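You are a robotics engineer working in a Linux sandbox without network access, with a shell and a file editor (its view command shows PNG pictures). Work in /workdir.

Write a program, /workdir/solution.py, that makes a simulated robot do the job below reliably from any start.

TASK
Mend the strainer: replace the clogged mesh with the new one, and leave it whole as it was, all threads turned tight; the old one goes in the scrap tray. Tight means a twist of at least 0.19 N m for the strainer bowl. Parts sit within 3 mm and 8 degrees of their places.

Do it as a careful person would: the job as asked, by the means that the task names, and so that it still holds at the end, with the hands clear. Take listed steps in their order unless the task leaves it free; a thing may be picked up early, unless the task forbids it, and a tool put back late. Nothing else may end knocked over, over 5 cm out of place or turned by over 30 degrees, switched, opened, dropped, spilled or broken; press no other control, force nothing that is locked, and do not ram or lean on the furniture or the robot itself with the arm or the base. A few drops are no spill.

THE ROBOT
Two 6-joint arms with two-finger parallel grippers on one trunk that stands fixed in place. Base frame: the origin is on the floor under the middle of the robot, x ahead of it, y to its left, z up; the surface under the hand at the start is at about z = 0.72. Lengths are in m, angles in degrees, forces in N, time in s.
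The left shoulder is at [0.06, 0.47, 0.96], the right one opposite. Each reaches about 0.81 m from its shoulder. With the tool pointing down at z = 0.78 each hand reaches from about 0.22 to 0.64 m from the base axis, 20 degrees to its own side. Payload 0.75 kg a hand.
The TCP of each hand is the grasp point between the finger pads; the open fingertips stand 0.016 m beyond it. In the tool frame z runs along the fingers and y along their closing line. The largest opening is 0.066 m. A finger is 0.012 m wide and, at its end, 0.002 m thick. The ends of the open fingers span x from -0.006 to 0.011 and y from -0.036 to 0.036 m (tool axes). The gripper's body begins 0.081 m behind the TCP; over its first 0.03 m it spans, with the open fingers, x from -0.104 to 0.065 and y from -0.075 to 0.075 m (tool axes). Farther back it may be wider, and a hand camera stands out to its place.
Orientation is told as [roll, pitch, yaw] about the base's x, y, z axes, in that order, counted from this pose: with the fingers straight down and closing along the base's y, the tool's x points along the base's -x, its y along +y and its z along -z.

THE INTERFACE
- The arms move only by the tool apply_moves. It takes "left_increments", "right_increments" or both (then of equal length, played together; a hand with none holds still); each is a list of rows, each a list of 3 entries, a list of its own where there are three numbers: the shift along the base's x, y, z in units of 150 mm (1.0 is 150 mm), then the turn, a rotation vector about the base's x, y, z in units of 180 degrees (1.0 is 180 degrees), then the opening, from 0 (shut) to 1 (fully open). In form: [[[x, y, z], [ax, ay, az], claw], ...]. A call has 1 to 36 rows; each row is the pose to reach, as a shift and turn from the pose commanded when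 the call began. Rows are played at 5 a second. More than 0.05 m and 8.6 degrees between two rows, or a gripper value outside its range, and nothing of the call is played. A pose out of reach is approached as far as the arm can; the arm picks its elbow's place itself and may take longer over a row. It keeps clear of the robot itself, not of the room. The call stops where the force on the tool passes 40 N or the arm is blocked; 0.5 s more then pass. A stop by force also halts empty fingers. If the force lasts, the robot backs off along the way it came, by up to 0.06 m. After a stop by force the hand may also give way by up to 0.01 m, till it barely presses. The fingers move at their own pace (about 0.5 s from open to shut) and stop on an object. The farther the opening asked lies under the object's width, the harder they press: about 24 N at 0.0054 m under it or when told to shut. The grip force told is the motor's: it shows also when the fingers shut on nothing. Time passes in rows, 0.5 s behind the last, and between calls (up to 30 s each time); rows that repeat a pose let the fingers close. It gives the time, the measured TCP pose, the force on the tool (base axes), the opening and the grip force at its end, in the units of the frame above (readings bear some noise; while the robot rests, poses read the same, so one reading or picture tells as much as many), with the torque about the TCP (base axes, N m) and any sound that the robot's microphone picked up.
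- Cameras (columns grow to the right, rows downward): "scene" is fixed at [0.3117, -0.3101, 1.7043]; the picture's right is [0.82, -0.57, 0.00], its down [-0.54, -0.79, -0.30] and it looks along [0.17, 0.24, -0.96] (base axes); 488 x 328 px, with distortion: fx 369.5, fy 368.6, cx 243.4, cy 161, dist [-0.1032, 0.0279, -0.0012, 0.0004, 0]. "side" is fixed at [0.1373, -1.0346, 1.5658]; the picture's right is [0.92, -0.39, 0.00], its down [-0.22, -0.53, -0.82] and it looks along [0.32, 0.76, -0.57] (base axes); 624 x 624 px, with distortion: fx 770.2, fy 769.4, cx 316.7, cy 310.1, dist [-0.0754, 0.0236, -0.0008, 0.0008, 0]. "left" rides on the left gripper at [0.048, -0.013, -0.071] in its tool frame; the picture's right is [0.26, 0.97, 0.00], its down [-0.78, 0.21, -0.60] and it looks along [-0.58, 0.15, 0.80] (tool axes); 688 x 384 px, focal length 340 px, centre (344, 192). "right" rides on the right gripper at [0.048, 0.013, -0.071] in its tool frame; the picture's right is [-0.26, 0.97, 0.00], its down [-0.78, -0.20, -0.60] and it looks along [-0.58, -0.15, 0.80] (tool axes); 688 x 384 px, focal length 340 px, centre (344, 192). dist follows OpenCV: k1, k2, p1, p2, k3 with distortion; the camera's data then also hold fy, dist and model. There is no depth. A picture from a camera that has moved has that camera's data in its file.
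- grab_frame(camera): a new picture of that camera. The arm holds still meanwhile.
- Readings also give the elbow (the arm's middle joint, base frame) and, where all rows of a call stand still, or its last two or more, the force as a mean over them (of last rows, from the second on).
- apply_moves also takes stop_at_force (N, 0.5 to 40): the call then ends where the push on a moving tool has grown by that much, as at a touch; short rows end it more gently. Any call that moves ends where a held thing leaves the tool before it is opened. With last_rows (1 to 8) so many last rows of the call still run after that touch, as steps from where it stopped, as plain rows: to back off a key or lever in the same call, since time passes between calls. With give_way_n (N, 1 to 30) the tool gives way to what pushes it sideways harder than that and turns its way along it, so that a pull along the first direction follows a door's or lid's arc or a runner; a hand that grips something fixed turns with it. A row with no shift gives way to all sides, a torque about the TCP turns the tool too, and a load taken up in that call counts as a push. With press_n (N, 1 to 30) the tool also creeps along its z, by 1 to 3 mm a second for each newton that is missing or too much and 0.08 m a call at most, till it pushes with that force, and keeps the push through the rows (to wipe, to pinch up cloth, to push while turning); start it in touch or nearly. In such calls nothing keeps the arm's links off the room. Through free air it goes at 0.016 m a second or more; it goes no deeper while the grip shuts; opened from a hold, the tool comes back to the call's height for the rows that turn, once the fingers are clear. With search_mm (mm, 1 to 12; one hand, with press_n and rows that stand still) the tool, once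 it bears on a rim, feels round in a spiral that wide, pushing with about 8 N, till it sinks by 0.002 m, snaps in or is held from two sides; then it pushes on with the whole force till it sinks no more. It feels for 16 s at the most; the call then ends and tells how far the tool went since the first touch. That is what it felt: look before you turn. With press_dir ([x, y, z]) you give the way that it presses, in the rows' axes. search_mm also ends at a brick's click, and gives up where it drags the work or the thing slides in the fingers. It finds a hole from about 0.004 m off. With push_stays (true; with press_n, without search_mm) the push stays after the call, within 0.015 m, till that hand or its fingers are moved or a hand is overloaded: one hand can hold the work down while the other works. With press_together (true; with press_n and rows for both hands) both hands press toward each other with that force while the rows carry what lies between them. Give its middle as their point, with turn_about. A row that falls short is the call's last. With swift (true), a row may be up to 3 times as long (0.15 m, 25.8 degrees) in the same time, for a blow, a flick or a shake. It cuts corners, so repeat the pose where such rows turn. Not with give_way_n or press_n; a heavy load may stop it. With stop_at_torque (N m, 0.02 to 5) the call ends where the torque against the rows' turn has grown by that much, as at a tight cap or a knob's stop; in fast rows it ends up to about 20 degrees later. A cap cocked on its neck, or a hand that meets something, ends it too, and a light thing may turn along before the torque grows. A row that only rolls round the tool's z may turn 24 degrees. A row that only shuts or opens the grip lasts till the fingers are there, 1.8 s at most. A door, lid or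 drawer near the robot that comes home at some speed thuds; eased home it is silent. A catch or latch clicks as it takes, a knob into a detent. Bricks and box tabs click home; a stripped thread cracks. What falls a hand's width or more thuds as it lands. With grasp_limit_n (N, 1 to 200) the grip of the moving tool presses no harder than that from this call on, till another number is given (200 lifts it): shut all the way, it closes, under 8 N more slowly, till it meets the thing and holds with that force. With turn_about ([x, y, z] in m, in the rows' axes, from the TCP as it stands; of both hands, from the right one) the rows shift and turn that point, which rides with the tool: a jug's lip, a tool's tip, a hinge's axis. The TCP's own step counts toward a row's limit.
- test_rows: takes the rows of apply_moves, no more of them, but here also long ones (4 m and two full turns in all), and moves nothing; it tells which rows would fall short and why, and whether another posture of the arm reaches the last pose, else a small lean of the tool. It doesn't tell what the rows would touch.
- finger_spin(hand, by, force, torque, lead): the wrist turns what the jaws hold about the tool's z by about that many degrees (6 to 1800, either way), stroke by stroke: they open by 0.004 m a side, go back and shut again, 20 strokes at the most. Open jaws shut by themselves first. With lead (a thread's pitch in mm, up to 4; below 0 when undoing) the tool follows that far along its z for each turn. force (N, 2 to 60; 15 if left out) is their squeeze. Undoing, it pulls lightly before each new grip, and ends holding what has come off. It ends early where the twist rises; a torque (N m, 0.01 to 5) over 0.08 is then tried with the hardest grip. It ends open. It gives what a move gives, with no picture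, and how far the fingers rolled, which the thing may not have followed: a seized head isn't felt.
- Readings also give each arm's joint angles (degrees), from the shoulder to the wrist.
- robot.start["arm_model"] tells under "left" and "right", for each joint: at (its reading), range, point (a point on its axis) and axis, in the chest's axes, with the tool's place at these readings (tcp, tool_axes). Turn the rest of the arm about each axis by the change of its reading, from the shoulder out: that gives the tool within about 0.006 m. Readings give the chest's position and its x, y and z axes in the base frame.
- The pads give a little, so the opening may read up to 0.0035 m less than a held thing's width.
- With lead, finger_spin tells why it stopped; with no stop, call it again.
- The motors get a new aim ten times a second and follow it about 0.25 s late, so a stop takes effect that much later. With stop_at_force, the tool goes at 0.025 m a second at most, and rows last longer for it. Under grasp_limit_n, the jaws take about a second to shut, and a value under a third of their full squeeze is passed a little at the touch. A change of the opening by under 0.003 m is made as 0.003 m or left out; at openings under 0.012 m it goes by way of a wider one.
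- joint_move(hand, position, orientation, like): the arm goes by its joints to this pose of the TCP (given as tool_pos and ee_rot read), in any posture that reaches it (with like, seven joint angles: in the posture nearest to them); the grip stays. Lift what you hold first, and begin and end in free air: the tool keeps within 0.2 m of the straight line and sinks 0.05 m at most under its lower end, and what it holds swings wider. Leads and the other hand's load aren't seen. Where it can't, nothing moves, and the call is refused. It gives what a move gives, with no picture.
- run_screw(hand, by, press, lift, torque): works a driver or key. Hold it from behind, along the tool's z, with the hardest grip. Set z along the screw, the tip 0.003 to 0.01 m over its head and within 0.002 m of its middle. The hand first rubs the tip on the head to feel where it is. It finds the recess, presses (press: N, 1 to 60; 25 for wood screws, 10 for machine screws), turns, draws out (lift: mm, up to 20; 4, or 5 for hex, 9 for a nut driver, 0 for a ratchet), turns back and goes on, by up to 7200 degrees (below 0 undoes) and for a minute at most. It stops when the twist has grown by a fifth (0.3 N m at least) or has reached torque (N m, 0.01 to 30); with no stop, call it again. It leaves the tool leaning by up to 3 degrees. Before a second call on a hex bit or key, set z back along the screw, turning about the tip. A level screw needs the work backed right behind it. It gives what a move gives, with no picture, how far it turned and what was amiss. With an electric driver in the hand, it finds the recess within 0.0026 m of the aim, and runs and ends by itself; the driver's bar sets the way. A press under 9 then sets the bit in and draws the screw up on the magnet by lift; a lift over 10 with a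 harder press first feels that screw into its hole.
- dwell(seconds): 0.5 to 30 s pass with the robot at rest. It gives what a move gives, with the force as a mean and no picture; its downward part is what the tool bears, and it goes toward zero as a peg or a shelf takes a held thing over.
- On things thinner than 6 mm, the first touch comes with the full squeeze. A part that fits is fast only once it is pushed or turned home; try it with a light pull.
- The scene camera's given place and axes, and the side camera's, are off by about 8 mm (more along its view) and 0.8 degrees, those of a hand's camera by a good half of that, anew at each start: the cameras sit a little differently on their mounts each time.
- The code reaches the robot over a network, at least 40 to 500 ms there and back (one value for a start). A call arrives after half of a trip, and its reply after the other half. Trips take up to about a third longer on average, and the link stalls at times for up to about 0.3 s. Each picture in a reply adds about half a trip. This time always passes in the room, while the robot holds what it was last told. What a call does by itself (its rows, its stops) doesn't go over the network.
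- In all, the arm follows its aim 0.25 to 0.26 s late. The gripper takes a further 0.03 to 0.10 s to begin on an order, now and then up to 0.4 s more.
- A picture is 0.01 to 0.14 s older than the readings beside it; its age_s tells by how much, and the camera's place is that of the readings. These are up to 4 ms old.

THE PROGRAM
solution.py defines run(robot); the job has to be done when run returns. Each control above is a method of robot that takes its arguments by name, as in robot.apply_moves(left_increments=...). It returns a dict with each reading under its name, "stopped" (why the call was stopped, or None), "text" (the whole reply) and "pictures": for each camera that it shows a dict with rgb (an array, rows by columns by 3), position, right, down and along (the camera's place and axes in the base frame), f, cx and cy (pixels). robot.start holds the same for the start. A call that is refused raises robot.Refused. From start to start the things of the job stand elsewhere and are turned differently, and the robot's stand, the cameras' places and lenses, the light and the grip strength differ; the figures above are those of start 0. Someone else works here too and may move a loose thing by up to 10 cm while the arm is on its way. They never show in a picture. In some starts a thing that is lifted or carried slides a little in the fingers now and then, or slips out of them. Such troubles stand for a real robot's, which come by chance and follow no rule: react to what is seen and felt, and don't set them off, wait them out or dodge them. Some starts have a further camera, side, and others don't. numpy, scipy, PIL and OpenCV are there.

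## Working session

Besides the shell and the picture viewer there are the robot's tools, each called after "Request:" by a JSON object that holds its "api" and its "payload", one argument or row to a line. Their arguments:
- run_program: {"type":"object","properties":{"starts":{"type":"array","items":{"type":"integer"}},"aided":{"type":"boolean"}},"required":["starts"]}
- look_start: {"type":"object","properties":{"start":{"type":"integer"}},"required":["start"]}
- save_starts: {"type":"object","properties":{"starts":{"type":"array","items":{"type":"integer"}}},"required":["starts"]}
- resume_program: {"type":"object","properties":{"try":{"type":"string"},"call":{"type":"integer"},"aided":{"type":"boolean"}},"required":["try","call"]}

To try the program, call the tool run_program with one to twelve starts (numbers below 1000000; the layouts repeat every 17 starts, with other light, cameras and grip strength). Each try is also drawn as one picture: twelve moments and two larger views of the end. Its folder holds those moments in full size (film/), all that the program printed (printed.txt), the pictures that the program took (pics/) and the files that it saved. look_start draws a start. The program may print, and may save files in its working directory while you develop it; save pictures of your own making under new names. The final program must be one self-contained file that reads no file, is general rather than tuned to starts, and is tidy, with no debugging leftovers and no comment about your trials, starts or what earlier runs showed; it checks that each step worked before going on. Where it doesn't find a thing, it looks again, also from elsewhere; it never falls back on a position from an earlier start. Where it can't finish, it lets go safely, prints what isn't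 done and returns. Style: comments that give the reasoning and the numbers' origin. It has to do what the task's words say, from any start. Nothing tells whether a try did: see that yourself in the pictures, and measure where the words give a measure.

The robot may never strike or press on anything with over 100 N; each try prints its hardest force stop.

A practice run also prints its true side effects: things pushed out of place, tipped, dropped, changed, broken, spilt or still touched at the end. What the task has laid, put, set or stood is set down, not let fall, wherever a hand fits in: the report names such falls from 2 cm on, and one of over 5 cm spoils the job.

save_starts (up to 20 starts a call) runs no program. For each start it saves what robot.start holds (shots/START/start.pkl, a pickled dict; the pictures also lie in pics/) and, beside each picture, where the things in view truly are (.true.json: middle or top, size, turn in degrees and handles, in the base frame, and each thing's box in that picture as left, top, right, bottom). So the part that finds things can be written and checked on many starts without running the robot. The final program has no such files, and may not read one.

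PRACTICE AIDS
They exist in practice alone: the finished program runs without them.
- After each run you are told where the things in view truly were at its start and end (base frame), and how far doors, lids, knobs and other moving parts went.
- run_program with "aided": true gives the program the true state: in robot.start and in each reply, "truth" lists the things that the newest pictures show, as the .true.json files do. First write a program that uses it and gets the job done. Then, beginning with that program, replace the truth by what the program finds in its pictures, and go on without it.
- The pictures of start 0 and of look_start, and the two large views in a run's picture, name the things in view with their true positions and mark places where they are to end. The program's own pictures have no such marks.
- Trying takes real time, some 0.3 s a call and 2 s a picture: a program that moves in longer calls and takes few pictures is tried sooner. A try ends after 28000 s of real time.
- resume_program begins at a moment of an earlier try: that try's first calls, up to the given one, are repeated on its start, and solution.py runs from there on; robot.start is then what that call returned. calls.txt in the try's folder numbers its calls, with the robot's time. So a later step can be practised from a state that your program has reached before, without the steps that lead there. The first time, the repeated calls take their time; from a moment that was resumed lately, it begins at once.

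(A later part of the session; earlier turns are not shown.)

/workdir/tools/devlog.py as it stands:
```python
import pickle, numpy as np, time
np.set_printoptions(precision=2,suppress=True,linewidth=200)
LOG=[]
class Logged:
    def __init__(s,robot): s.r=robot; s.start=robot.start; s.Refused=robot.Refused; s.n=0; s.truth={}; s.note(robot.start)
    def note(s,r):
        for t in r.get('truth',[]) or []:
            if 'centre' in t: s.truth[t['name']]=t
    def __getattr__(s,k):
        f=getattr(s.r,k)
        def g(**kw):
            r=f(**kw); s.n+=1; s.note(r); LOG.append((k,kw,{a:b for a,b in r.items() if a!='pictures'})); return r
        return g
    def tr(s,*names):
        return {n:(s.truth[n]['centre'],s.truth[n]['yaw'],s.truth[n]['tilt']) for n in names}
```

```bash
cd /workdir; sed -n 271,531p src/e_job.py
```

```text
            aimed = tool()
            if not self.track(part, self.look()):
                raise Mishap(f"the {part.name} is not where it was")
            if np.linalg.norm(gap(aimed, tool())[:3]) < 0.005:
                break
            self.check(self.arm.move(self.above(part, tool())))
        self.check(self.arm.move(self.above(part, tool()), tool(), pace=0.008))
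        self.check(self.arm.settle(tool()))

    def shut(self, part):
        self.check(self.arm.set_claw(0.0))
        if abs(self.arm.opening - self.width) > 0.003:
            raise Mishap(f"the fingers did not close on the {part.name}")

    def take(self, part, grip):
        arm = self.arm
        self.approach(part, grip)
        self.shut(part)
        self.part, self.held = part, np.linalg.inv(grip)
        self.last_seen = self.bench.poses.pop(part)[:3, 3]
        start = arm.pose
        rise = self.bench.headroom(hand_solids(self.width) + self.load(), 0.015)(start)
        self.check(arm.move(shifted(start, 0.014 * UP), pace=0.005, free=False))
        if part is BOWL and arm.pose[2, 3] < start[2, 3] + 0.003:
            raise Mishap("the bowl does not come off")
        self.check(arm.move(arm.drawn_in(shifted(start, UP * max(rise, 0.03)), LONGEST_REACH), pace=0.012))
        self.feel(self.look())

    def bring(self, spots, tilt, in_tray=False):
        """Carry the part till it hangs over one of spots(); returns the pose that it is to have."""
        arm, part = self.arm, self.part
        for _ in range(5):
            goal = self.placing(arm, part, self.held, spots(), tilt, arm.roll(arm.pose))
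            if goal is None:
                raise Mishap(f"the {part.name} cannot be set down as it is held")
            headroom = self.bench.headroom(hand_solids(self.width) + self.load(), 0.015)
            ground = self.bench.headroom(self.load(), 0)
            # It is carried no higher than it must be: 0.02 m over the board.
            path = arm.route(goal @ np.linalg.inv(self.held), lambda pose: max(headroom(pose), ground(pose) + 0.02))
            if path[0][2, 3] > arm.pose[2, 3] + 0.005:
                self.check(arm.move(path[0], pace=0.01))
            self.check(arm.move(*path[1:], pace=0.014))
            view = self.look()
            self.feel(view)
            if in_tray and not self.see_tray(view):
                self.check(arm.move(arm.drawn_in(shifted(arm.pose, 0.1 * UP))))
                if not self.see_tray(self.look()):
                    raise Mishap("the tray is not where it was")
            elif min(np.linalg.norm((spot - part.middle(goal))[:2]) for spot in spots()) < 0.01:
                return goal
        raise Mishap(f"the place for the {part.name} keeps changing")

    def let_go(self, goal):
        """Open, go up, and see whether the part stays at the goal."""
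        arm, part = self.arm, self.part
        self.check(arm.set_claw(1.0))
        self.bench.poses[part], self.part = goal, None
        self.check(arm.move(self.above(part, arm.pose), pace=0.008))
        if not self.track(part, self.look()):
            raise Mishap(f"the {part.name} did not stay as it was put")

    def set_down(self, spots, tilt=0, in_tray=False):
        goal = self.bring(spots, tilt, in_tray)
        tool = goal @ np.linalg.inv(self.held)
        self.check(self.arm.move(shifted(tool, 0.006 * UP), pace=0.006))
        # The soft arm takes up 3 mm too much without harm, and the height is known to that.
        self.check(self.arm.move(shifted(tool, -0.003 * UP), pace=0.003, free=False))
        self.let_go(self.part.resting(np.r_[goal[:2, 3], self.bench.ground(goal[:3, 3])], 0, 0) if 0 < abs(tilt) < 50 else goal)

    def insert(self):
        """Put the part in the hand into its seat. It has 2 to 3 mm of play at the rim."""
        arm, part = self.arm, self.part
        axes = self.bring(lambda: [self.bench.axis(part.seat)], 0)[:3, :3]
        tool = lambda z, aside=0: frame(self.bench.axis(z) + aside, axes) @ np.linalg.inv(self.held)
        for aside in np.vstack([np.zeros((2, 3)), ring(0.002, 0, 5)]):
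            self.check(arm.move(tool(part.rim + 0.005, aside), pace=0.006))
            self.feel(self.look())
            self.check(arm.settle(tool(part.rim + 0.003, aside)))
            self.check(arm.move(tool(part.rim - 0.008, aside), pace=0.002, free=False))
            self.feel(self.look())
            # The bowl stands round the mesh even on the rim, so that it may be let go either way.
            if part is BOWL or (arm.pose @ self.held)[2, 3] < part.rim - 0.003:
                self.check(arm.move(tool(part.seat - 0.002, aside), pace=0.003, free=False))
                return self.let_go(frame(self.bench.axis(part.seat), axes))
            arm.doubt_kit(0.0005, 0)
        raise Mishap(f"the {part.name} does not go in")

    def parking(self, part, near):
        """A function that gives free spots on the board for a part."""
        lies = part in self.bench.poses and tilt_of(self.bench.poses[part]) >= 25
        spots = self.bench.free_spots(part, near, np.hypot(part.radius, lies * part.height / 2))
        if not spots:
            raise Trouble(f"there is no room on the board for the {part.name}")
        return lambda: spots

    def recover(self):
        """After a mishap: set down what is held, open the hand and raise it."""
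        arm, part = self.arm, self.part
        if part and arm.opening >= self.width - 0.004:
            pose = arm.pose @ self.held
            if np.linalg.norm(pose[:3, 3] - self.last_seen) > 0.008:
                return self.set_down(self.parking(part, pose[:3, 3]), 0 if tilt_of(pose) < 50 else 90)
            self.bench.poses[part] = pose
        elif part:
            self.last_seen = arm.pose[:3, 3]
        self.part = None
        arm.set_claw(1.0)
        arm.move(arm.drawn_in(shifted(arm.pose, 0.04 * UP)), pace=0.01, free=False)
        arm.doubt_kit(0.003, 0.001)

    def carry(self, part, spots, put, done):
        """Take a part to one of spots() and put() it there, till done() holds for what is seen."""
        sure = self.bench.on_strainer(part)
        for _ in range(9):
            try:
                if not sure:
                    self.find(part, part.middle(self.bench.poses[part]) if part in self.bench.poses else self.last_seen)
                if done():
                    return
                pose = self.bench.poses[part]
                lies = tilt_of(pose) >= 25
                places = self.parking(part, pose[:3, 3]) if lies else spots
                arm, grip, tilt = self.plan(part, places())
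                self.use(arm)
                self.take(part, grip)
                self.set_down(places, tilt) if lies else put()
                sure = True
            except Mishap as mishap:
                print(f"Trying again: {mishap}.")
                self.recover()
                sure = False
        raise Trouble(f"the {part.name} could not be put in its place")

    def park(self, part):
        spots = self.parking(part, self.bench.axis(0) + 0.05 * unit(self.nearest_arms(np.zeros(3))[0].shoulder * [0, 1, 0]))
        self.carry(part, spots, lambda: self.set_down(spots),
                   lambda: not self.bench.on_strainer(part) and tilt_of(self.bench.poses[part]) < 25)

    def scrap(self, part):
        for view in self.surveys(np.zeros(3) + BOARD_Z * UP if self.bench.tray is None else self.bench.tray[:3, 3] + BOARD_Z * UP):
            if self.see_tray(view):
                break
        else:
            raise Trouble("the scrap tray is nowhere to be seen")
        spots = lambda: [self.bench.tray[:3, 3] + [x, y, TRAY_Z] for x, y in ((0, 0), (-0.015, 0), (0, 0.015), (0, -0.015))]
        self.carry(part, spots, lambda: self.set_down(spots, in_tray=True),
                   lambda: within(TRAY, self.bench.tray, part.middle(self.bench.poses[part]), -0.012))

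    def seat(self, part):
        def done():
            off = self.bench.poses[part][:3, 3] - self.bench.axis(part.seat)
            return self.bench.on_strainer(part) and np.hypot(*off[:2]) < 0.004 and off[2] < 0.003
        self.carry(part, lambda: [self.bench.axis(part.seat)], self.insert, done)

    # ---- the thread

    def strokes(self):
        """The arm, grip and swing to either side with which the bowl is turned.

        Where upright fingers do not reach, they lean, and the hand goes round on a cone.
        """
        for lean in (0, 8, 12, 16, 20, 25, 30):
            for arm in self.nearest_arms(self.bench.axis(NECK_Z)):
                grip, foot = grip_pose(BOWL.holds[0][0], lean), self.bench.axis(BOWL.seat)
                for swing in range(150, 59, -10):
                    tools = [frame(foot, rotation(UP * np.radians(arm.heading(foot) + side * swing))) @ grip for side in (1, -1)]
                    if all(arm.reaches(tool) for tool in tools):
                        return arm, grip, swing
        raise Trouble("no hand reaches the bowl to turn it")

    def swing(self, pose, angle, climb=0.0, **options):
        """Carry the hand from this pose round the strainer's axis; returns the pose aimed at."""
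        shares = np.linspace(0, 1, int(abs(angle) / 7.5) + 2)[1:]
        path = [shifted(turned(pose, UP * np.radians(angle * share), self.bench.axis(0)), UP * climb * share) for share in shares]
        self.arm.follow(path, free=self.arm.claw > 0, **options)
        return path[-1]

    def twist_felt(self):
        """The twist against closing, as the mean of two readings."""
        replies = self.arm.reply, self.robot.dwell(seconds=0.5)
        return -np.mean([reply[self.arm.name + "_moment"] for reply in replies], 0) @ self.arm.pose[:3, 2]

    def turn_bowl(self, way, free_turn):
        """Undo (way 1) the bowl by `free_turn`, or close it (-1); returns whether it came tight."""
        arm, grip, swing = self.strokes()
        self.use(arm)
        self.width, heading = BOWL.holds[0][1], arm.heading(self.bench.axis(0))
        self.bench.poses[BOWL] = frame(self.bench.poses[BOWL][:3, 3], rotation(UP * np.radians(heading)))
        self.approach(BOWL, grip)
        z = np.clip(self.bench.poses[BOWL][2, 3], BOWL_TIGHT_Z, BOWL.seat)
        tool = lambda roll: frame(self.bench.axis(z), rotation(UP * np.radians(heading + roll))) @ grip
        roll, done, drags, tight = 0, 0, [], False
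        while not tight and done < free_turn + (500 if way < 0 else 0):
            self.swing(tool(roll), -way * swing - roll)
            self.check(arm.reply)
            roll = -way * swing
            self.look()
            self.check(arm.settle(tool(roll)))
            self.shut(BOWL)
            pose = arm.pose
            while way * roll < swing and not tight:
                # Near the end of the thread it goes in steps of 5 degrees, feeling the twist after each.
                angle = min(swing - way * roll, 2 * swing if way > 0 else max(5, free_turn - done))
                climb = np.clip(z + way * PITCH * angle / 360, BOWL_TIGHT_Z, BOWL.seat) - z
                pose = self.swing(pose, way * angle, climb, **({"stop_at_torque": 0.4} if way < 0 and angle > 5 else {}))
                roll, done, z = roll + way * angle, done + angle, z + climb
                if arm.reply["stopped"] or arm.opening < self.width - 0.003:
                    raise Mishap(arm.reply["stopped"] or "the bowl slipped in the fingers")
                if way < 0:
                    drags.append(self.twist_felt())
                    tight = drags[-1] > TIGHT_TWIST + np.clip(np.median(drags), 0.03, 0.15)
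            self.check(arm.set_claw(1.0))
            arm.doubt_kit(0.001, 0.0003)
            self.look()
        self.swing(tool(roll), -roll)
        self.bench.poses[BOWL] = frame(self.bench.axis(z))
        self.check(arm.move(self.above(BOWL, tool(0)), pace=0.01))
        if not self.track(BOWL, self.look()):
            raise Mishap("the bowl is not on the strainer")
        return tight

    def work_thread(self, way):
        """Turn the bowl till it is seen to have risen off its thread, or to be down and tight."""
        free_turn = UNDO_TURN if way > 0 else FREE_TURN
        for _ in range(5):
            try:
                tight = self.turn_bowl(way, free_turn)
                risen = self.bench.poses[BOWL][2, 3] > (BOWL_TIGHT_Z + BOWL.seat) / 2
                if risen if way > 0 else tight and not risen:
                    return
            except Mishap as mishap:
                print(f"Trying again: {mishap}.")
                self.recover()
                self.survey(self.bench.axis(BOARD_Z))
            if way < 0:
                free_turn = 0
        raise Trouble("the bowl's thread does not " + ("come undone" if way > 0 else "come tight"))


def run(robot):
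    job = Job(robot)
    steps = [("find the kit", job.find_kit),
             ("unscrew the bowl", lambda: job.work_thread(1)),
             ("take the bowl off", lambda: job.park(BOWL)),
             ("take the plug off", lambda: job.park(PLUG)),
             ("put the clogged mesh in the scrap tray", lambda: job.scrap(OLD_MESH)),
             ("put the new mesh in", lambda: job.seat(NEW_MESH)),
             ("put the plug back", lambda: job.seat(PLUG)),
             ("put the bowl back", lambda: job.seat(BOWL)),
             ("screw the bowl tight", lambda: job.work_thread(-1))]
    try:
        while steps:
            steps[0][1]()
            steps.pop(0)
        job.rest()
        print("The strainer is mended.")
    except (Trouble, Mishap, robot.Refused) as trouble:
        print(f"Giving up: {trouble}. Not done: {'; '.join(name for name, _ in steps) or 'draw the hand back'}.")
        if job.arm:
            job.recover()
            job.rest()
```

```bash
cd /workdir; cat tools/dev.py; cat tools/ev.sh; wc runs/026_start3/printed.txt; cut -c1-170 runs/026_start3/printed.txt | head -150
```

```text
# development wrapper: runs the real program, logs what it does beside the truth (never fed back)
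import sys,time,traceback,pickle,numpy as np,cv2
sys.path.insert(0,'/workdir/tools')
from devlog import Logged,LOG
import prog as P
TN={'bowl':'strainer bowl','plug':'mesh plug','clogged mesh':'clogged mesh','new mesh':'new mesh'}
VIEWS=[]; G={}
f=lambda a,k=1e3:'['+' '.join('%.1f'%(x*k) for x in np.ravel(a))+']'
def S(): 
    t=G['rb'].truth.get('strainer kit board'); return (np.array(t['centre'])-[.04,0,0])*[1,1,0] if t else None
def true(part):
    t=G['rb'].truth.get(TN[part.name])
    return (np.array(t['centre'])-S(),t['tilt']) if t and S() is not None else (None,None)
def cmp(part,pose):
    c,t=true(part); m=part.middle(pose)
    return f"at {f(m)} tilt {P.tilt_of(pose):.0f}"+(f" err {f(m-c)} truetilt {t}" if c is not None else '')
def wrap(cls,name,after=None,before=None):
    g=getattr(cls,name)
    def h(self,*a,**k):
        if before: before(self,*a,**k)
        r=g(self,*a,**k)
        if after: after(self,r,*a,**k)
        return r
    setattr(cls,name,h)
def caller(n=3): return sys._getframe(n).f_code.co_name
def looked(j,v):
    a=j.arm; t=G['rb'].truth.get('strainer stand'); st=''
    if t and S() is not None: st=f" true {f((np.array(t['centre'])-S())[:2])} {t['yaw']}"
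    print(f"look#{len(VIEWS)} c{G['rb'].n} {caller()} {a.name} {v.fit.good.sum()}/{len(v.fit.good)} {'ok' if v.fit.sound else 'UNSOUND'} chg {f(P.gap(G['p0'],a.pose)[:3])} stand {f(a.errors[P.STAND][:2])}{st}")
    pic=dict(v.picture); pic['rgb']=cv2.imencode('.jpg',pic['rgb'],[1,97,cv2.IMWRITE_JPEG_SAMPLING_FACTOR,cv2.IMWRITE_JPEG_SAMPLING_FACTOR_444])[1]
    VIEWS.append(dict(picture=pic,pose=v.pose,tool=a.pose,opening=a.opening,wood=v.wood,hand=a.name,tag=caller(),truth=dict(G['rb'].truth),S=S(),part=j.part and j.part.name,held=j.held,stand=j.bench.stand,tray=j.bench.tray,poses={p.name:q for p,q in j.bench.poses.items()},mount=a.mount,fits=[],errors=a.errors.copy(),cov=a.covariance.copy(),angles=a.angles,kit=getattr(v.fit,'debug',None)))
def fitted(p,fit,view,*a,**k):
    if VIEWS and caller(4)!='search': VIEWS[-1]['fits'].append((p.name,fit.pose,fit.merit,getattr(fit,'debug',None)))
    G['merits']=G.get('merits',[])[-1:]+[round(float(fit.merit),2)]
def searched(p,fit,*a):
    if fit: print(f"  search {p.name} merit {fit.merit:.2f}",cmp(p,fit.pose)); VIEWS[-1]['fits'].append((p.name,fit.pose,fit.merit,getattr(fit,'debug',None)))
wrap(P.Job,'look',looked,lambda j:G.update(p0=j.arm.pose))
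wrap(P.Part,'fit',fitted); wrap(P.Part,'search',searched)
wrap(P.Job,'track',lambda j,r,p,v:print(f"  track {p.name} {r} {G['merits'][-1]}",cmp(p,j.bench.poses[p])))
wrap(P.Job,'feel',lambda j,r,v:print(f"  feel {j.part.name} {'SLID' if r>.004 else 'slid'} {r*1e3:.1f} {G['merits']}",cmp(j.part,j.arm.pose@j.held)))
wrap(P.Job,'see_tray',lambda j,r,v:print('  tray',r,j.bench.tray is not None and f(j.bench.tray[:2,3]),'true',S() is not None and 'scrap tray' in G['rb'].truth and f((G['rb'].truth['scrap tray']['centre']-S())[:2])))
wrap(P.Job,'plan',lambda j,r,p,s:print(f"PLAN {p.name} {r[0].name} lean {P.angle_between(r[1][:3,2],-P.UP):.0f} roll {r[0].roll(j.bench.poses[p]@r[1]):.0f} tilt {r[2]:.0f} spot {f(s[0])}"))
wrap(P.Job,'strokes',lambda j,r:print(f"STROKES {r[0].name} lean {P.angle_between(r[1][:3,2],-P.UP):.0f} swing {r[2]}"))
wrap(P.Job,'twist_felt',lambda j,r:print(f"  twist {r:.2f}"))
wrap(P.Job,'shut',lambda j,r,p:print(f"  shut {j.arm.opening}"))
wrap(P.Job,'parking',lambda j,r,*a:pickle.dump(j.bench.bare,open('bare.pkl','wb')))
def followed(a,r,poses,**k):
    print(f"    go c{G['rb'].n} t{r['time_s']:.0f} {caller(4)} {f(poses[-1][:3,3])} miss {f(P.gap(poses[-1],a.pose)[:3])} F {f(a.force,1)} w {a.opening} st {a.stretch(poses[-1]):.3f}",('STOP '+r['stopped']) if r['stopped'] else '',*[l[:150] for l in r['text'].split('\n') if any(w in l for w in('ound','thud','crack','click','short'))])
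wrap(P.Arm,'follow',followed)
def run(robot,main=None):
    G['rb']=rb=Logged(robot); t0=time.process_time()
    try: (main or P.run)(rb)
    except Exception: print('CRASH',traceback.format_exc()[-1500:])
    finally:
        print('END cpu %.0f'%(time.process_time()-t0),'calls',rb.n,'views',len(VIEWS)); pickle.dump(VIEWS,open('views.pkl','wb')); pickle.dump(LOG,open('log.pkl','wb')); print('\n'*2600)
#!/bin/bash
for d in /workdir/runs/$1_*; do echo "## $(basename $d)"; sed -e 's/  */ /g' -e 's/\[ /[/g' -e 's/ \]/]/g' -e 's/array//g' $d/printed.txt | grep -E "${2:-EVENT |TROUBLE|Error|FINAL|TIGHT}" | cut -c1-${3:-220}; done
 3068  7797 44068 runs/026_start3/printed.txt
    go c3 t12 find_kit [309.9 -500.0 989.9] miss [-1.1 0.0 5.0] F [-3.5 -0.7 -1.0] w 0.0661 st 0.341 
    go c6 t25 find_kit [309.9 500.0 989.9] miss [-1.4 -0.5 4.3] F [-3.5 -0.3 -3.2] w 0.0661 st 0.341 
    go c9 t38 travel [0.2 168.0 956.6] miss [-0.3 0.2 -1.1] F [0.3 -0.6 -0.5] w 0.0661 st 0.514 
look#0 c10 survey left 205/205 ok chg [-1.6 -23.9 0.3] stand [-1.0 -1.0] true [-0.0 0.0] -90.0
    go c11 t42 travel [64.7 235.9 917.1] miss [-0.1 1.7 -6.0] F [3.2 -1.7 0.5] w 0.0661 st 0.480 
look#1 c12 survey left 169/173 ok chg [2.2 0.0 0.7] stand [-0.6 -2.2] true [-0.0 0.0] -90.0
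  tray False False true [70.0 -250.0]
  search new mesh merit 0.80 at [82.1 260.2 765.8] tilt 0 err [0.1 -0.8 0.8] truetilt 0
    go c13 t50 travel [-49.7 240.6 917.1] miss [1.3 0.1 1.5] F [2.1 -2.2 0.6] w 0.0661 st 0.397 
look#2 c14 survey left 58/58 ok chg [-0.3 -0.1 0.1] stand [-0.6 -2.2] true [-0.0 0.0] -90.0
  tray False False true [70.0 -250.0]
    go c16 t61 travel [-101.7 630.7 993.8] miss [1.3 0.1 3.6] F [1.2 -0.2 -0.9] w 0.0661 st 0.340 
    go c17 t67 travel [-21.7 -154.5 966.6] miss [0.8 0.3 0.9] F [5.9 1.3 1.3] w 0.0661 st 0.329 
look#3 c18 survey right 238/238 ok chg [0.3 -28.6 3.8] stand [-0.3 0.9] true [-0.0 0.0] -90.0
    go c19 t72 travel [48.5 -221.8 927.1] miss [0.1 -1.5 -0.1] F [-2.5 -0.2 -2.7] w 0.0661 st 0.359 
look#4 c20 survey right 210/221 ok chg [-0.7 -0.3 -0.5] stand [-0.4 1.2] true [-0.0 0.0] -90.0
  tray True [72.0 -248.0] true [70.0 -250.0]
    go c21 t77 travel [-69.3 -226.4 927.1] miss [0.3 -0.6 3.3] F [0.4 -1.6 -0.5] w 0.0661 st 0.260 
look#5 c22 survey right 131/149 ok chg [0.2 0.3 -0.5] stand [-0.4 1.2] true [-0.0 0.0] -90.0
STROKES right lean 0 swing 150
    go c24 t89 travel [1.8 3.3 902.9] miss [-3.6 -2.0 -7.8] F [-2.7 -3.2 -0.8] w 0.0661 st 0.516 
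look#6 c25 approach right 126/132 ok chg [-2.0 -0.4 -1.3] stand [-0.5 1.2] true [-0.0 0.0] -90.0
  track bowl False 0.43 at [-0.5 1.2 830.7] tilt 0 err [-0.5 1.2 -0.3] truetilt 0
Trying again: the bowl is not where it was.
    go c27 t94 recover [-3.4 1.2 934.2] miss [1.1 0.7 -4.8] F [7.3 6.3 1.8] w 0.0661 st 0.526 
    go c29 t106 travel [-37.0 -41.3 927.1] miss [0.5 0.3 -0.1] F [0.9 0.1 -0.2] w 0.0661 st 0.373 
look#7 c30 survey right 199/199 ok chg [-0.6 -0.1 -0.3] stand [-0.5 1.3] true [-0.0 0.0] -90.0
STROKES right lean 0 swing 150
    go c32 t118 travel [1.6 3.4 902.9] miss [0.1 0.1 -1.4] F [-3.6 -4.2 -2.1] w 0.0661 st 0.518 
look#8 c33 approach right 114/114 ok chg [-0.1 -1.0 0.4] stand [-0.6 0.2] true [-0.0 0.0] -90.0
  track bowl True 0.6 at [-2.1 0.1 829.7] tilt 0 err [-2.1 0.1 -1.3] truetilt 0
    go c34 t123 approach [0.1 2.2 845.5] miss [-0.1 -0.7 -1.5] F [0.4 1.0 -0.2] w 0.0661 st 0.504 
    go c35 t125 settle [0.1 2.2 845.5] miss [0.5 0.8 -0.5] F [1.2 0.4 -0.7] w 0.0661 st 0.504 
    go c36 t127 settle [0.1 2.2 845.5] miss [-0.4 0.4 -0.5] F [-0.2 -0.1 -0.9] w 0.0661 st 0.504 
    go c37 t134 turn_bowl [-1.4 -2.7 846.5] miss [-0.6 -0.6 -3.2] F [0.1 -0.9 -1.9] w 0.0661 st 0.498 
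look#9 c38 turn_bowl right 82/88 ok chg [0.1 -0.4 -0.1] stand [-0.6 0.3] true [-0.0 0.0] -90.0
    go c39 t137 settle [-1.4 -2.6 846.5] miss [1.5 1.4 0.7] F [3.7 3.3 0.2] w 0.0661 st 0.498 
    go c40 t140 settle [-1.4 -2.6 846.5] miss [-0.6 -1.4 -1.3] F [-0.6 0.2 -0.8] w 0.0661 st 0.498 
    go c41 t142 settle [-1.4 -2.6 846.5] miss [-0.1 1.0 0.5] F [3.1 3.5 -0.4] w 0.0661 st 0.498 
    go c42 t144 settle [-1.4 -2.6 846.5] miss [-0.8 0.6 1.0] F [-0.1 -0.3 -0.7] w 0.0661 st 0.498 
  shut 0.0475
    go c45 t157 turn_bowl [-3.1 0.2 849.2] miss [-0.4 -0.6 0.2] F [0.1 1.3 -3.1] w 0.0475 st 0.500 
look#10 c47 turn_bowl right 24/24 ok chg [-0.0 0.0 0.1] stand [-0.6 0.3] true [-0.0 0.0] -90.0
    go c49 t171 turn_bowl [-1.4 -2.6 848.2] miss [0.8 0.4 0.9] F [3.0 3.6 0.0] w 0.0657 st 0.498 
look#11 c50 turn_bowl right 91/97 ok chg [-0.1 -0.0 -0.2] stand [-0.7 0.2] true [-0.0 0.0] -90.0
    go c51 t174 settle [-1.5 -2.7 848.2] miss [0.2 0.3 1.0] F [-0.6 -0.6 -1.8] w 0.0657 st 0.498 
    go c52 t176 settle [-1.5 -2.7 848.2] miss [-0.1 0.8 1.2] F [0.5 0.1 0.7] w 0.0657 st 0.498 
    go c53 t178 settle [-1.5 -2.7 848.2] miss [0.7 0.2 0.7] F [0.4 0.4 -2.2] w 0.0657 st 0.498 
    go c54 t181 settle [-1.5 -2.7 848.2] miss [0.2 -0.1 1.2] F [-2.2 -2.5 -1.0] w 0.0657 st 0.498 
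  shut 0.0475
    go c57 t194 turn_bowl [-3.3 -0.0 851.0] miss [-1.0 -0.4 0.0] F [-2.1 -1.8 -3.3] w 0.0475 st 0.500 
look#12 c59 turn_bowl right 26/27 ok chg [0.1 -0.0 0.1] stand [-0.8 0.3] true [-0.0 0.0] -90.0
    go c61 t208 turn_bowl [-1.6 -2.6 849.8] miss [-0.2 -0.1 0.3] F [2.8 2.8 -0.4] w 0.0661 st 0.498 
look#13 c62 turn_bowl right 95/100 ok chg [-0.2 0.0 -0.2] stand [-0.7 0.3] true [-0.0 0.0] -90.0
    go c63 t210 settle [-1.6 -2.6 849.8] miss [0.2 0.4 0.1] F [-2.0 -1.0 -1.3] w 0.0661 st 0.499 
  shut 0.0475
    go c66 t224 turn_bowl [-3.1 0.1 851.7] miss [-0.5 -0.5 -0.3] F [2.8 3.1 -0.9] w 0.0475 st 0.500 
look#14 c68 turn_bowl right 29/30 ok chg [0.1 0.2 0.2] stand [-0.9 0.2] true [-0.0 0.0] -90.0
    go c70 t239 turn_bowl [-1.7 -2.6 851.5] miss [-0.7 -0.0 -0.9] F [3.8 2.5 -0.3] w 0.0657 st 0.499 
look#15 c71 turn_bowl right 96/102 ok chg [-0.1 0.0 -0.3] stand [-0.7 0.4] true [-0.0 0.0] -90.0
    go c72 t241 settle [-1.5 -2.5 851.5] miss [0.5 1.5 2.2] F [3.6 4.0 -0.2] w 0.0657 st 0.499 
    go c73 t243 settle [-1.5 -2.5 851.5] miss [0.3 0.1 -0.2] F [-0.6 -1.3 -1.8] w 0.0657 st 0.499 
  shut 0.0475
    go c76 t257 turn_bowl [-4.0 0.4 852.3] miss [0.2 -0.6 0.2] F [2.6 2.8 -0.9] w 0.0475 st 0.499 
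look#16 c78 turn_bowl right 31/31 ok chg [-0.3 -0.1 0.3] stand [-0.8 0.5] true [-0.0 0.0] -90.0
    go c80 t271 turn_bowl [-1.6 -2.4 852.5] miss [0.2 -0.7 -0.9] F [4.9 3.4 -0.2] w 0.0661 st 0.499 
look#17 c81 turn_bowl right 99/104 ok chg [0.2 0.3 -0.3] stand [-0.8 0.2] true [-0.0 0.0] -90.0
    go c82 t273 settle [-1.6 -2.7 852.5] miss [0.5 -0.3 -0.8] F [2.1 2.5 -1.2] w 0.0661 st 0.499 
    go c83 t276 settle [-1.6 -2.7 852.5] miss [0.3 0.3 -0.0] F [2.9 2.2 0.0] w 0.0661 st 0.499 
  shut 0.0475
    go c86 t289 turn_bowl [-3.2 -0.4 852.5] miss [0.2 0.0 0.5] F [3.2 2.7 0.2] w 0.0475 st 0.499 
look#18 c88 turn_bowl right 32/33 ok chg [0.1 -0.1 0.2] stand [-0.7 0.4] true [-0.0 0.0] -90.0
    go c89 t298 turn_bowl [1.4 2.5 852.5] miss [1.3 -0.8 1.7] F [-1.8 -2.2 -1.7] w 0.0654 st 0.506 
    go c90 t302 turn_bowl [1.4 2.5 908.9] miss [-0.5 -0.3 -0.5] F [2.7 3.3 -1.1] w 0.0654 st 0.520 
look#19 c91 turn_bowl right 112/113 ok chg [-0.6 0.2 -0.2] stand [-0.7 -0.4] true [-0.0 0.0] -90.0
  track bowl False 0.44 at [-0.7 -0.4 836.7] tilt 0 err [-0.7 -0.4 -0.3] truetilt 0
Trying again: the bowl is not on the strainer.
    go c93 t307 recover [0.3 2.3 948.3] miss [0.6 0.4 -1.3] F [5.1 4.4 1.8] w 0.0654 st 0.532 
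    go c95 t319 travel [-37.3 -42.7 927.1] miss [0.2 0.4 4.1] F [2.1 1.1 0.7] w 0.0654 st 0.372 
look#20 c96 survey right 199/199 ok chg [-0.4 -0.0 -0.2] stand [-0.5 -0.2] true [-0.0 0.0] -90.0
STROKES right lean 0 swing 150
    go c98 t331 travel [1.6 1.8 908.9] miss [-0.3 0.7 0.7] F [-0.6 -0.2 -0.4] w 0.0654 st 0.520 
look#21 c99 approach right 109/109 ok chg [0.3 -0.7 0.2] stand [-0.5 -0.8] true [-0.0 0.0] -90.0
  track bowl True 0.65 at [-2.1 -1.1 835.8] tilt 0 err [-2.1 -1.1 -1.2] truetilt 0
    go c100 t335 approach [0.1 1.0 851.6] miss [-0.0 0.4 -0.2] F [-2.5 -2.9 -2.0] w 0.0654 st 0.505 
    go c101 t337 settle [0.1 1.0 851.6] miss [-0.7 -0.1 -0.9] F [-0.9 0.2 -1.5] w 0.0654 st 0.505 
    go c102 t340 settle [0.1 1.0 851.6] miss [0.4 -0.2 -0.2] F [5.0 4.6 0.5] w 0.0654 st 0.505 
    go c103 t347 turn_bowl [-1.4 -3.7 851.6] miss [-1.1 -0.2 -2.4] F [2.9 2.7 0.2] w 0.0654 st 0.499 
look#22 c104 turn_bowl right 87/91 ok chg [0.4 0.1 -0.2] stand [-0.6 -0.6] true [-0.0 0.0] -90.0
    go c105 t350 settle [-1.4 -3.5 851.6] miss [1.4 1.4 2.4] F [5.6 5.0 0.8] w 0.0654 st 0.498 
    go c106 t352 settle [-1.4 -3.5 851.6] miss [0.3 1.1 2.2] F [-3.1 -2.2 -0.9] w 0.0654 st 0.498 
    go c107 t354 settle [-1.4 -3.5 851.6] miss [-0.6 -0.2 1.0] F [-2.3 -2.2 -0.4] w 0.0654 st 0.498 
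    go c108 t357 settle [-1.4 -3.5 851.6] miss [0.6 0.3 1.2] F [-0.2 -0.2 -0.5] w 0.0654 st 0.498 
  shut 0.0479
    go c111 t370 turn_bowl [-2.8 -1.5 853.8] miss [-0.7 0.5 -0.5] F [3.3 2.8 0.0] w 0.0479 st 0.500 
look#23 c113 turn_bowl right 24/25 ok chg [0.0 -0.0 0.3] stand [-0.8 -0.6] true [-0.0 0.0] -90.0
    go c115 t384 turn_bowl [-1.6 -3.4 852.5] miss [-0.1 0.3 0.2] F [3.5 2.5 0.3] w 0.0657 st 0.498 
look#24 c116 turn_bowl right 93/98 ok chg [-0.4 0.2 -0.1] stand [-0.6 -0.4] true [-0.0 0.0] -90.0
    go c117 t387 settle [-1.5 -3.3 852.5] miss [-0.6 0.9 1.1] F [-1.0 -1.2 -0.7] w 0.0657 st 0.499 
    go c118 t389 settle [-1.5 -3.3 852.5] miss [-0.4 -0.3 0.4] F [-0.8 -0.1 -1.5] w 0.0657 st 0.499 
  shut 0.0479
    go c121 t403 turn_bowl [-4.2 -0.5 853.2] miss [-0.4 -0.9 0.2] F [0.4 1.8 0.6] w 0.0479 st 0.500 
look#25 c123 turn_bowl right 23/24 ok chg [0.2 -0.0 0.3] stand [-0.8 -0.3] true [-0.0 0.0] -90.0
    go c125 t417 turn_bowl [-1.6 -3.2 852.5] miss [-0.4 -0.1 -1.5] F [4.0 4.4 -0.3] w 0.0657 st 0.499 
look#26 c126 turn_bowl right 90/95 ok chg [-0.0 0.1 -0.2] stand [-0.7 -0.3] true [-0.0 0.0] -90.0
    go c127 t420 settle [-1.5 -3.2 852.5] miss [0.6 0.3 0.6] F [2.2 1.9 0.3] w 0.0657 st 0.499 
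    go c128 t422 settle [-1.5 -3.2 852.5] miss [-0.4 -0.3 -0.0] F [-4.2 -3.7 -1.3] w 0.0657 st 0.499 
  shut 0.0475
    go c131 t436 turn_bowl [-4.1 -0.9 852.8] miss [-0.0 -0.7 -0.2] F [0.9 0.4 0.1] w 0.0475 st 0.500 
look#27 c133 turn_bowl right 26/28 ok chg [-0.3 0.1 0.2] stand [-0.8 -0.4] true [-0.0 0.0] -90.0
    go c135 t450 turn_bowl [-1.7 -3.2 852.5] miss [-0.3 0.0 -0.2] F [3.1 3.6 0.2] w 0.0661 st 0.499 
look#28 c136 turn_bowl right 91/96 ok chg [0.4 0.1 -0.5] stand [-0.7 -0.5] true [-0.0 0.0] -90.0
    go c137 t452 settle [-1.5 -3.4 852.5] miss [0.1 -0.1 -0.4] F [5.0 3.5 0.3] w 0.0661 st 0.499 
  shut 0.0475
    go c140 t466 turn_bowl [-3.8 -1.1 852.1] miss [-0.4 0.2 0.3] F [-1.0 -1.2 -1.1] w 0.0475 st 0.499 
look#29 c142 turn_bowl right 28/29 ok chg [-0.2 0.1 0.4] stand [-0.9 -0.6] true [-0.0 0.0] -90.0
    go c144 t480 turn_bowl [-1.7 -3.4 852.5] miss [1.3 0.2 2.1] F [-2.4 -3.0 -1.3] w 0.0661 st 0.498 
look#30 c145 turn_bowl right 96/101 ok chg [-0.3 -0.0 -0.1] stand [-0.7 -0.3] true [-0.0 0.0] -90.0
    go c146 t483 settle [-1.5 -3.2 852.5] miss [-1.5 0.3 -1.4] F [0.4 1.2 -1.1] w 0.0661 st 0.499 
    go c147 t485 settle [-1.5 -3.2 852.5] miss [-1.1 0.2 -1.4] F [-3.3 -3.7 -2.2] w 0.0661 st 0.499 
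    go c148 t488 settle [-1.5 -3.2 852.5] miss [-0.6 0.6 -1.3] F [3.9 4.3 -0.1] w 0.0661 st 0.499 
    go c149 t490 settle [-1.5 -3.2 852.5] miss [1.2 0.1 -0.3] F [2.6 2.7 -1.3] w 0.0661 st 0.499 
  shut 0.0479
    go c152 t504 turn_bowl [-3.2 -1.2 852.0] miss [0.3 -1.0 0.1] F [-1.2 -2.3 0.0] w 0.0475 st 0.499 
look#31 c154 turn_bowl right 32/32 ok chg [0.2 0.1 0.3] stand [-0.8 -0.2] true [-0.0 0.0] -90.0
    go c155 t513 turn_bowl [1.4 1.9 852.5] miss [0.9 -1.1 -2.7] F [4.4 3.7 0.7] w 0.0657 st 0.506 
    go c156 t516 turn_bowl [1.4 1.9 908.9] miss [0.3 -0.8 -0.7] F [0.5 0.2 -1.0] w 0.0657 st 0.520 
look#32 c157 turn_bowl right 110/111 ok chg [-0.3 0.7 -0.4] stand [-0.7 -0.8] true [-0.0 0.0] -90.0
  track bowl True 0.48 at [-2.5 -0.9 835.9] tilt 0 err [-2.5 -0.9 -1.1] truetilt 0
PLAN bowl right lean 0 roll -160 tilt 0 spot [2.0 -130.0 732.0]
    go c158 t520 travel [1.4 1.7 921.3] miss [0.7 0.1 -0.6] F [2.9 2.2 0.5] w 0.0657 st 0.523 
    go c160 t533 travel [-3.8 -3.6 908.1] miss [-0.0 -0.4 1.5] F [-2.7 -2.4 -1.7] w 0.0657 st 0.510 
look#33 c161 approach right 126/126 ok chg [-0.6 0.1 -0.2] stand [-0.5 -0.9] true [-0.0 0.0] -90.0
  track bowl True 0.57 at [-0.2 -0.0 836.2] tilt 0 err [-0.2 -0.0 -0.8] truetilt 0
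    go c162 t537 approach [-1.5 -2.7 852.0] miss [0.3 -0.8 0.4] F [4.2 4.9 -1.1] w 0.0657 st 0.499 
    go c163 t540 settle [-1.5 -2.7 852.0] miss [0.1 -0.8 -0.8] F [3.6 2.2 0.1] w 0.0657 st 0.499 
    go c164 t542 settle [-1.5 -2.7 852.0] miss [0.9 1.0 3.1] F [2.6 2.5 -0.3] w 0.0657 st 0.499 
    go c165 t544 settle [-1.5 -2.7 852.0] miss [0.8 -0.1 0.7] F [0.5 0.0 -0.3] w 0.0657 st 0.499 
    go c166 t547 settle [-1.5 -2.7 852.0] miss [-0.1 0.1 0.6] F [-3.7 -2.9 -2.5] w 0.0657 st 0.499 
  shut 0.0486
    go c168 t551 take [-1.6 -2.5 866.8] miss [-0.5 -0.5 -2.7] F [5.7 5.5 -0.2] w 0.0486 st 0.503 
    go c169 t555 take [-1.6 -2.5 940.0] miss [0.1 -0.6 -2.2] F [1.9 1.7 0.0] w 0.0486 st 0.523 
look#34 c170 take right 79/79 ok chg [-0.1 0.5 0.1] stand [-0.5 -0.8] true [-0.0 0.0] -90.0
  feel bowl slid 3.5 [0.56, 0.5] at [-0.2 -0.1 918.6] tilt 0 err [-1.2 -0.1 -3.4] truetilt 0
    go c171 t558 bring [-1.6 -2.6 948.6] miss [0.8 0.5 -1.0] F [4.8 4.0 0.9] w 0.0486 st 0.527 
    go c172 t564 bring [0.0 -132.2 862.5] miss [0.3 0.4 3.8] F [1.3 1.0 0.2] w 0.0486 st 0.427 
look#35 c173 bring right 76/76 ok chg [1.0 -0.5 0.3] stand [-0.6 -0.7] true [-0.0 0.0] -90.0
  feel bowl slid 3.0 [0.42, 0.48] at [2.5 -130.2 850.2] tilt 1 err [-0.5 -1.2 0.2] truetilt 0
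    go c174 t569 set_down [1.1 -132.0 798.7] miss [0.5 -0.6 0.5] F [-2.5 -2.2 -1.8] w 0.0486 st 0.418 
    go c175 t572 set_down [1.1 -132.0 789.7] miss [0.3 -0.1 2.9] F [0.4 0.1 2.7] w 0.0486 st 0.417 
```

```bash
cd /workdir; tools/ev.sh 026 'track|feel|search|PLAN|Trying|Giving|twist|STROKES|UNSOUND|tray|END' 150 | tail -n +14 | awk '/twist/{printf "%s ",$2; next}{print}'
```

```text
 track bowl True 0.65 at [-2.1 -1.1 835.8] tilt 0 err [-2.1 -1.1 -1.2] truetilt 0
 track bowl True 0.48 at [-2.5 -0.9 835.9] tilt 0 err [-2.5 -0.9 -1.1] truetilt 0
PLAN bowl right lean 0 roll -160 tilt 0 spot [2.0 -130.0 732.0]
 track bowl True 0.57 at [-0.2 -0.0 836.2] tilt 0 err [-0.2 -0.0 -0.8] truetilt 0
 feel bowl slid 3.5 [0.56, 0.5] at [-0.2 -0.1 918.6] tilt 0 err [-1.2 -0.1 -3.4] truetilt 0
 feel bowl slid 3.0 [0.42, 0.48] at [2.5 -130.2 850.2] tilt 1 err [-0.5 -1.2 0.2] truetilt 0
 track bowl False 0.38 at [2.0 -130.0 776.2] tilt 0 err [-1.0 0.0 0.2] truetilt 0
Trying again: the bowl did not stay as it was put.
 track bowl True 0.72 at [1.8 -131.8 778.9] tilt 0 err [-1.2 -1.8 2.9] truetilt 0
PLAN plug right lean 0 roll -160 tilt 0 spot [114.0 -50.0 732.0]
 track plug True 0.96 at [-0.5 -0.0 852.5] tilt 0 err [-0.5 -0.0 0.5] truetilt 0
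 feel plug slid 0.6 [1.0, 1.0] at [-1.9 -0.7 877.6] tilt 1 err [-0.9 0.3 -0.4] truetilt 1
 feel plug slid 0.3 [1.0, 1.0] at [114.7 -49.1 865.2] tilt 0 err [1.7 -1.1 0.2] truetilt 0
 track plug True 1.0 at [113.0 -48.5 744.8] tilt 0 err [-0.0 -0.5 0.8] truetilt 0
 tray True [68.0 -252.0] true [70.0 -250.0]
PLAN clogged mesh right lean 0 roll -160 tilt 0 spot [68.0 -252.0 736.0]
 track clogged mesh True 0.83 at [-0.7 -0.4 814.4] tilt 0 err [-0.7 -0.4 -0.6] truetilt 0
 feel clogged mesh slid 1.9 [0.54, 0.56] at [-3.4 -4.5 842.2] tilt 1 err [-1.4 -2.5 -0.8] truetilt 4
 feel clogged mesh SLID 4.3 [0.76, 0.76] at [69.3 -251.0 795.1] tilt 3 err [-0.7 -1.0 0.1] truetilt 3
 tray True [80.0 -256.0] true [70.0 -250.0]
 track clogged mesh True 0.7 at [69.9 -250.7 768.6] tilt 0 err [-0.1 -0.7 -0.4] truetilt 0
 track new mesh True 0.67 at [81.4 260.6 765.6] tilt 0 err [-0.6 -0.4 0.6] truetilt 0
PLAN new mesh left lean 36 roll 155 tilt 0 spot [-0.6 -1.9 782.0]
 track new mesh True 0.69 at [81.4 260.3 766.7] tilt 0 err [-0.6 -0.7 1.7] truetilt 0
 feel new mesh slid 1.5 [0.74, 0.7] at [81.4 260.2 794.7] tilt 0 err [-0.6 -0.8 1.7] truetilt 0
 feel new mesh slid 0.4 [0.72, 0.68] at [0.4 -0.2 842.2] tilt 1 err [-0.6 -2.2 0.2] truetilt 1
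 feel new mesh slid 0.0 [0.66, 0.64] at [-1.8 -2.2 835.7] tilt 0 err [0.2 -2.2 -0.3] truetilt 0
 feel new mesh slid 0.2 [0.86, 0.76] at [0.4 -2.4 828.3] tilt 0 err [0.4 -2.4 -0.7] truetilt 1
 feel new mesh slid 1.3 [0.79, 0.81] at [-0.7 2.9 827.0] tilt 1 err [0.3 -0.1 -0.0] truetilt 5
 feel new mesh slid 1.0 [0.76, 0.8] at [1.0 -4.9 830.8] tilt 1 err [1.0 -0.9 -0.2] truetilt 3
 feel new mesh slid 2.3 [0.66, 0.68] at [1.6 -3.6 833.6] tilt 2 err [1.6 -1.6 -0.4] truetilt 2
 feel new mesh slid 0.8 [0.75, 0.75] at [3.2 -3.4 830.9] tilt 1 err [1.2 -2.4 -0.1] truetilt 1
 feel new mesh slid 0.2 [0.88, 0.87] at [1.0 1.1 830.6] tilt 0 err [1.0 -1.9 -0.4] truetilt 1
 feel new mesh slid 0.2 [0.82, 0.78] at [0.6 -1.1 828.5] tilt 1 err [1.6 -2.1 -0.5] truetilt 1
 feel new mesh slid 0.4 [0.61, 0.58] at [-0.4 -0.1 834.4] tilt 0 err [1.6 -2.1 -0.6] truetilt 1
 feel new mesh slid 0.3 [0.58, 0.57] at [-0.5 -2.0 831.7] tilt 0 err [1.5 -2.0 -0.3] truetilt 1
 feel new mesh slid 0.3 [0.59, 0.59] at [-1.1 -2.1 832.9] tilt 0 err [1.9 -2.1 -0.1] truetilt 1
 feel new mesh slid 0.4 [0.91, 0.93] at [0.2 -5.2 830.7] tilt 1 err [2.2 -2.2 -0.3] truetilt 1
 feel new mesh slid 0.7 [0.6, 0.58] at [3.3 -4.4 838.0] tilt 1 err [2.3 -2.4 -1.0] truetilt 1
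 feel new mesh slid 0.8 [0.72, 0.74] at [2.3 -3.9 830.8] tilt 1 err [2.3 -1.9 -0.2] truetilt 1
Trying again: the new mesh does not go in.
 feel new mesh slid 0.4 [0.65, 0.66] at [4.6 140.3 816.6] tilt 0 err [1.6 -0.7 0.6] truetilt 0
 track new mesh True 0.77 at [3.8 140.1 765.5] tilt 0 err [1.8 -0.9 0.5] truetilt 0
 track new mesh True 0.63 at [3.0 140.0 767.0] tilt 0 err [1.0 -1.0 2.0] truetilt 0
PLAN new mesh right lean 6 roll -159 tilt 0 spot [0.3 -2.8 782.0]
 track new mesh True 0.7 at [2.7 140.8 766.0] tilt 0 err [0.7 -0.2 1.0] truetilt 0
 feel new mesh slid 1.8 [0.7, 0.68] at [3.8 139.7 793.6] tilt 1 err [0.8 -0.3 1.6] truetilt 0
 feel new mesh slid 0.6 [0.89, 0.89] at [1.0 -2.2 849.9] tilt 1 err [-0.0 -2.2 -0.1] truetilt 2
 feel new mesh slid 0.1 [0.89, 0.89] at [1.3 -2.8 839.7] tilt 0 err [0.3 -2.8 -0.3] truetilt 1
 feel new mesh slid 0.1 [0.86, 0.87] at [-0.8 -3.1 822.9] tilt 1 err [0.2 -2.1 -0.1] truetilt 1
 track new mesh True 0.81 at [0.6 -2.5 814.5] tilt 0 err [0.6 -2.5 -0.5] truetilt 0
 track plug True 1.0 at [112.6 -49.3 744.8] tilt 0 err [-0.4 -1.3 0.8] truetilt 0
PLAN plug right lean 0 roll -160 tilt 0 spot [-0.3 -1.6 840.0]
 track plug True 1.0 at [112.7 -50.0 744.5] tilt 0 err [-0.3 -2.0 0.5] truetilt 0
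 feel plug slid 0.2 [1.0, 1.0] at [114.7 -49.8 866.7] tilt 0 err [1.7 -1.8 0.7] truetilt 0
 feel plug slid 0.5 [1.0, 1.0] at [0.0 -2.6 882.6] tilt 0 err [1.0 -1.6 -0.4] truetilt 1
 feel plug slid 0.1 [1.0, 1.0] at [-0.7 -0.9 867.2] tilt 0 err [0.3 -1.9 0.2] truetilt 1
 feel plug slid 0.3 [1.0, 1.0] at [-0.6 -1.6 852.3] tilt 0 err [0.4 -2.6 -0.7] truetilt 0
 track plug True 0.91 at [-0.0 -1.2 852.6] tilt 0 err [-0.0 -2.2 0.6] truetilt 0
 track bowl True 0.63 at [1.8 -133.1 778.8] tilt 0 err [-1.2 -3.1 2.8] truetilt 0
PLAN bowl right lean 0 roll -160 tilt 0 spot [-0.3 -1.1 792.5]
 track bowl True 0.61 at [4.1 -131.3 776.2] tilt 0 err [1.1 -1.3 0.2] truetilt 0
 feel bowl slid 0.8 [0.37, 0.48] at [3.5 -131.4 808.2] tilt 1 err [0.5 -1.4 0.2] truetilt 0
 feel bowl slid 3.1 [0.51, 0.55] at [-0.9 -1.3 923.8] tilt 1 err [1.1 -1.3 -3.2] truetilt 1
 feel bowl slid 2.7 [0.45, 0.54] at [-1.1 -2.2 848.2] tilt 1 err [-0.1 -2.2 -0.8] truetilt 1
 feel bowl SLID 5.0 [0.36, 0.49] at [-1.4 -3.7 834.9] tilt 3 err [-1.4 -3.7 -2.1] truetilt 0
 track bowl True 0.54 at [0.7 -0.4 836.3] tilt 0 err [0.7 -0.4 -0.7] truetilt 0
STROKES right lean 0 swing 150
 track bowl True 0.5 at [-2.5 -1.3 836.4] tilt 0 err [-2.5 -1.3 -0.6] truetilt 0
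0.03 -0.02 0.02 0.09 0.01 0.07 0.03 0.18 0.17 0.25 0.33 0.37 0.60  track bowl True 0.51 at [-1.7 -1.4 829.8] tilt 0 err [-1.7 -1.4 -1.2] truetilt 0
END cpu 14 calls 451 views 98
```

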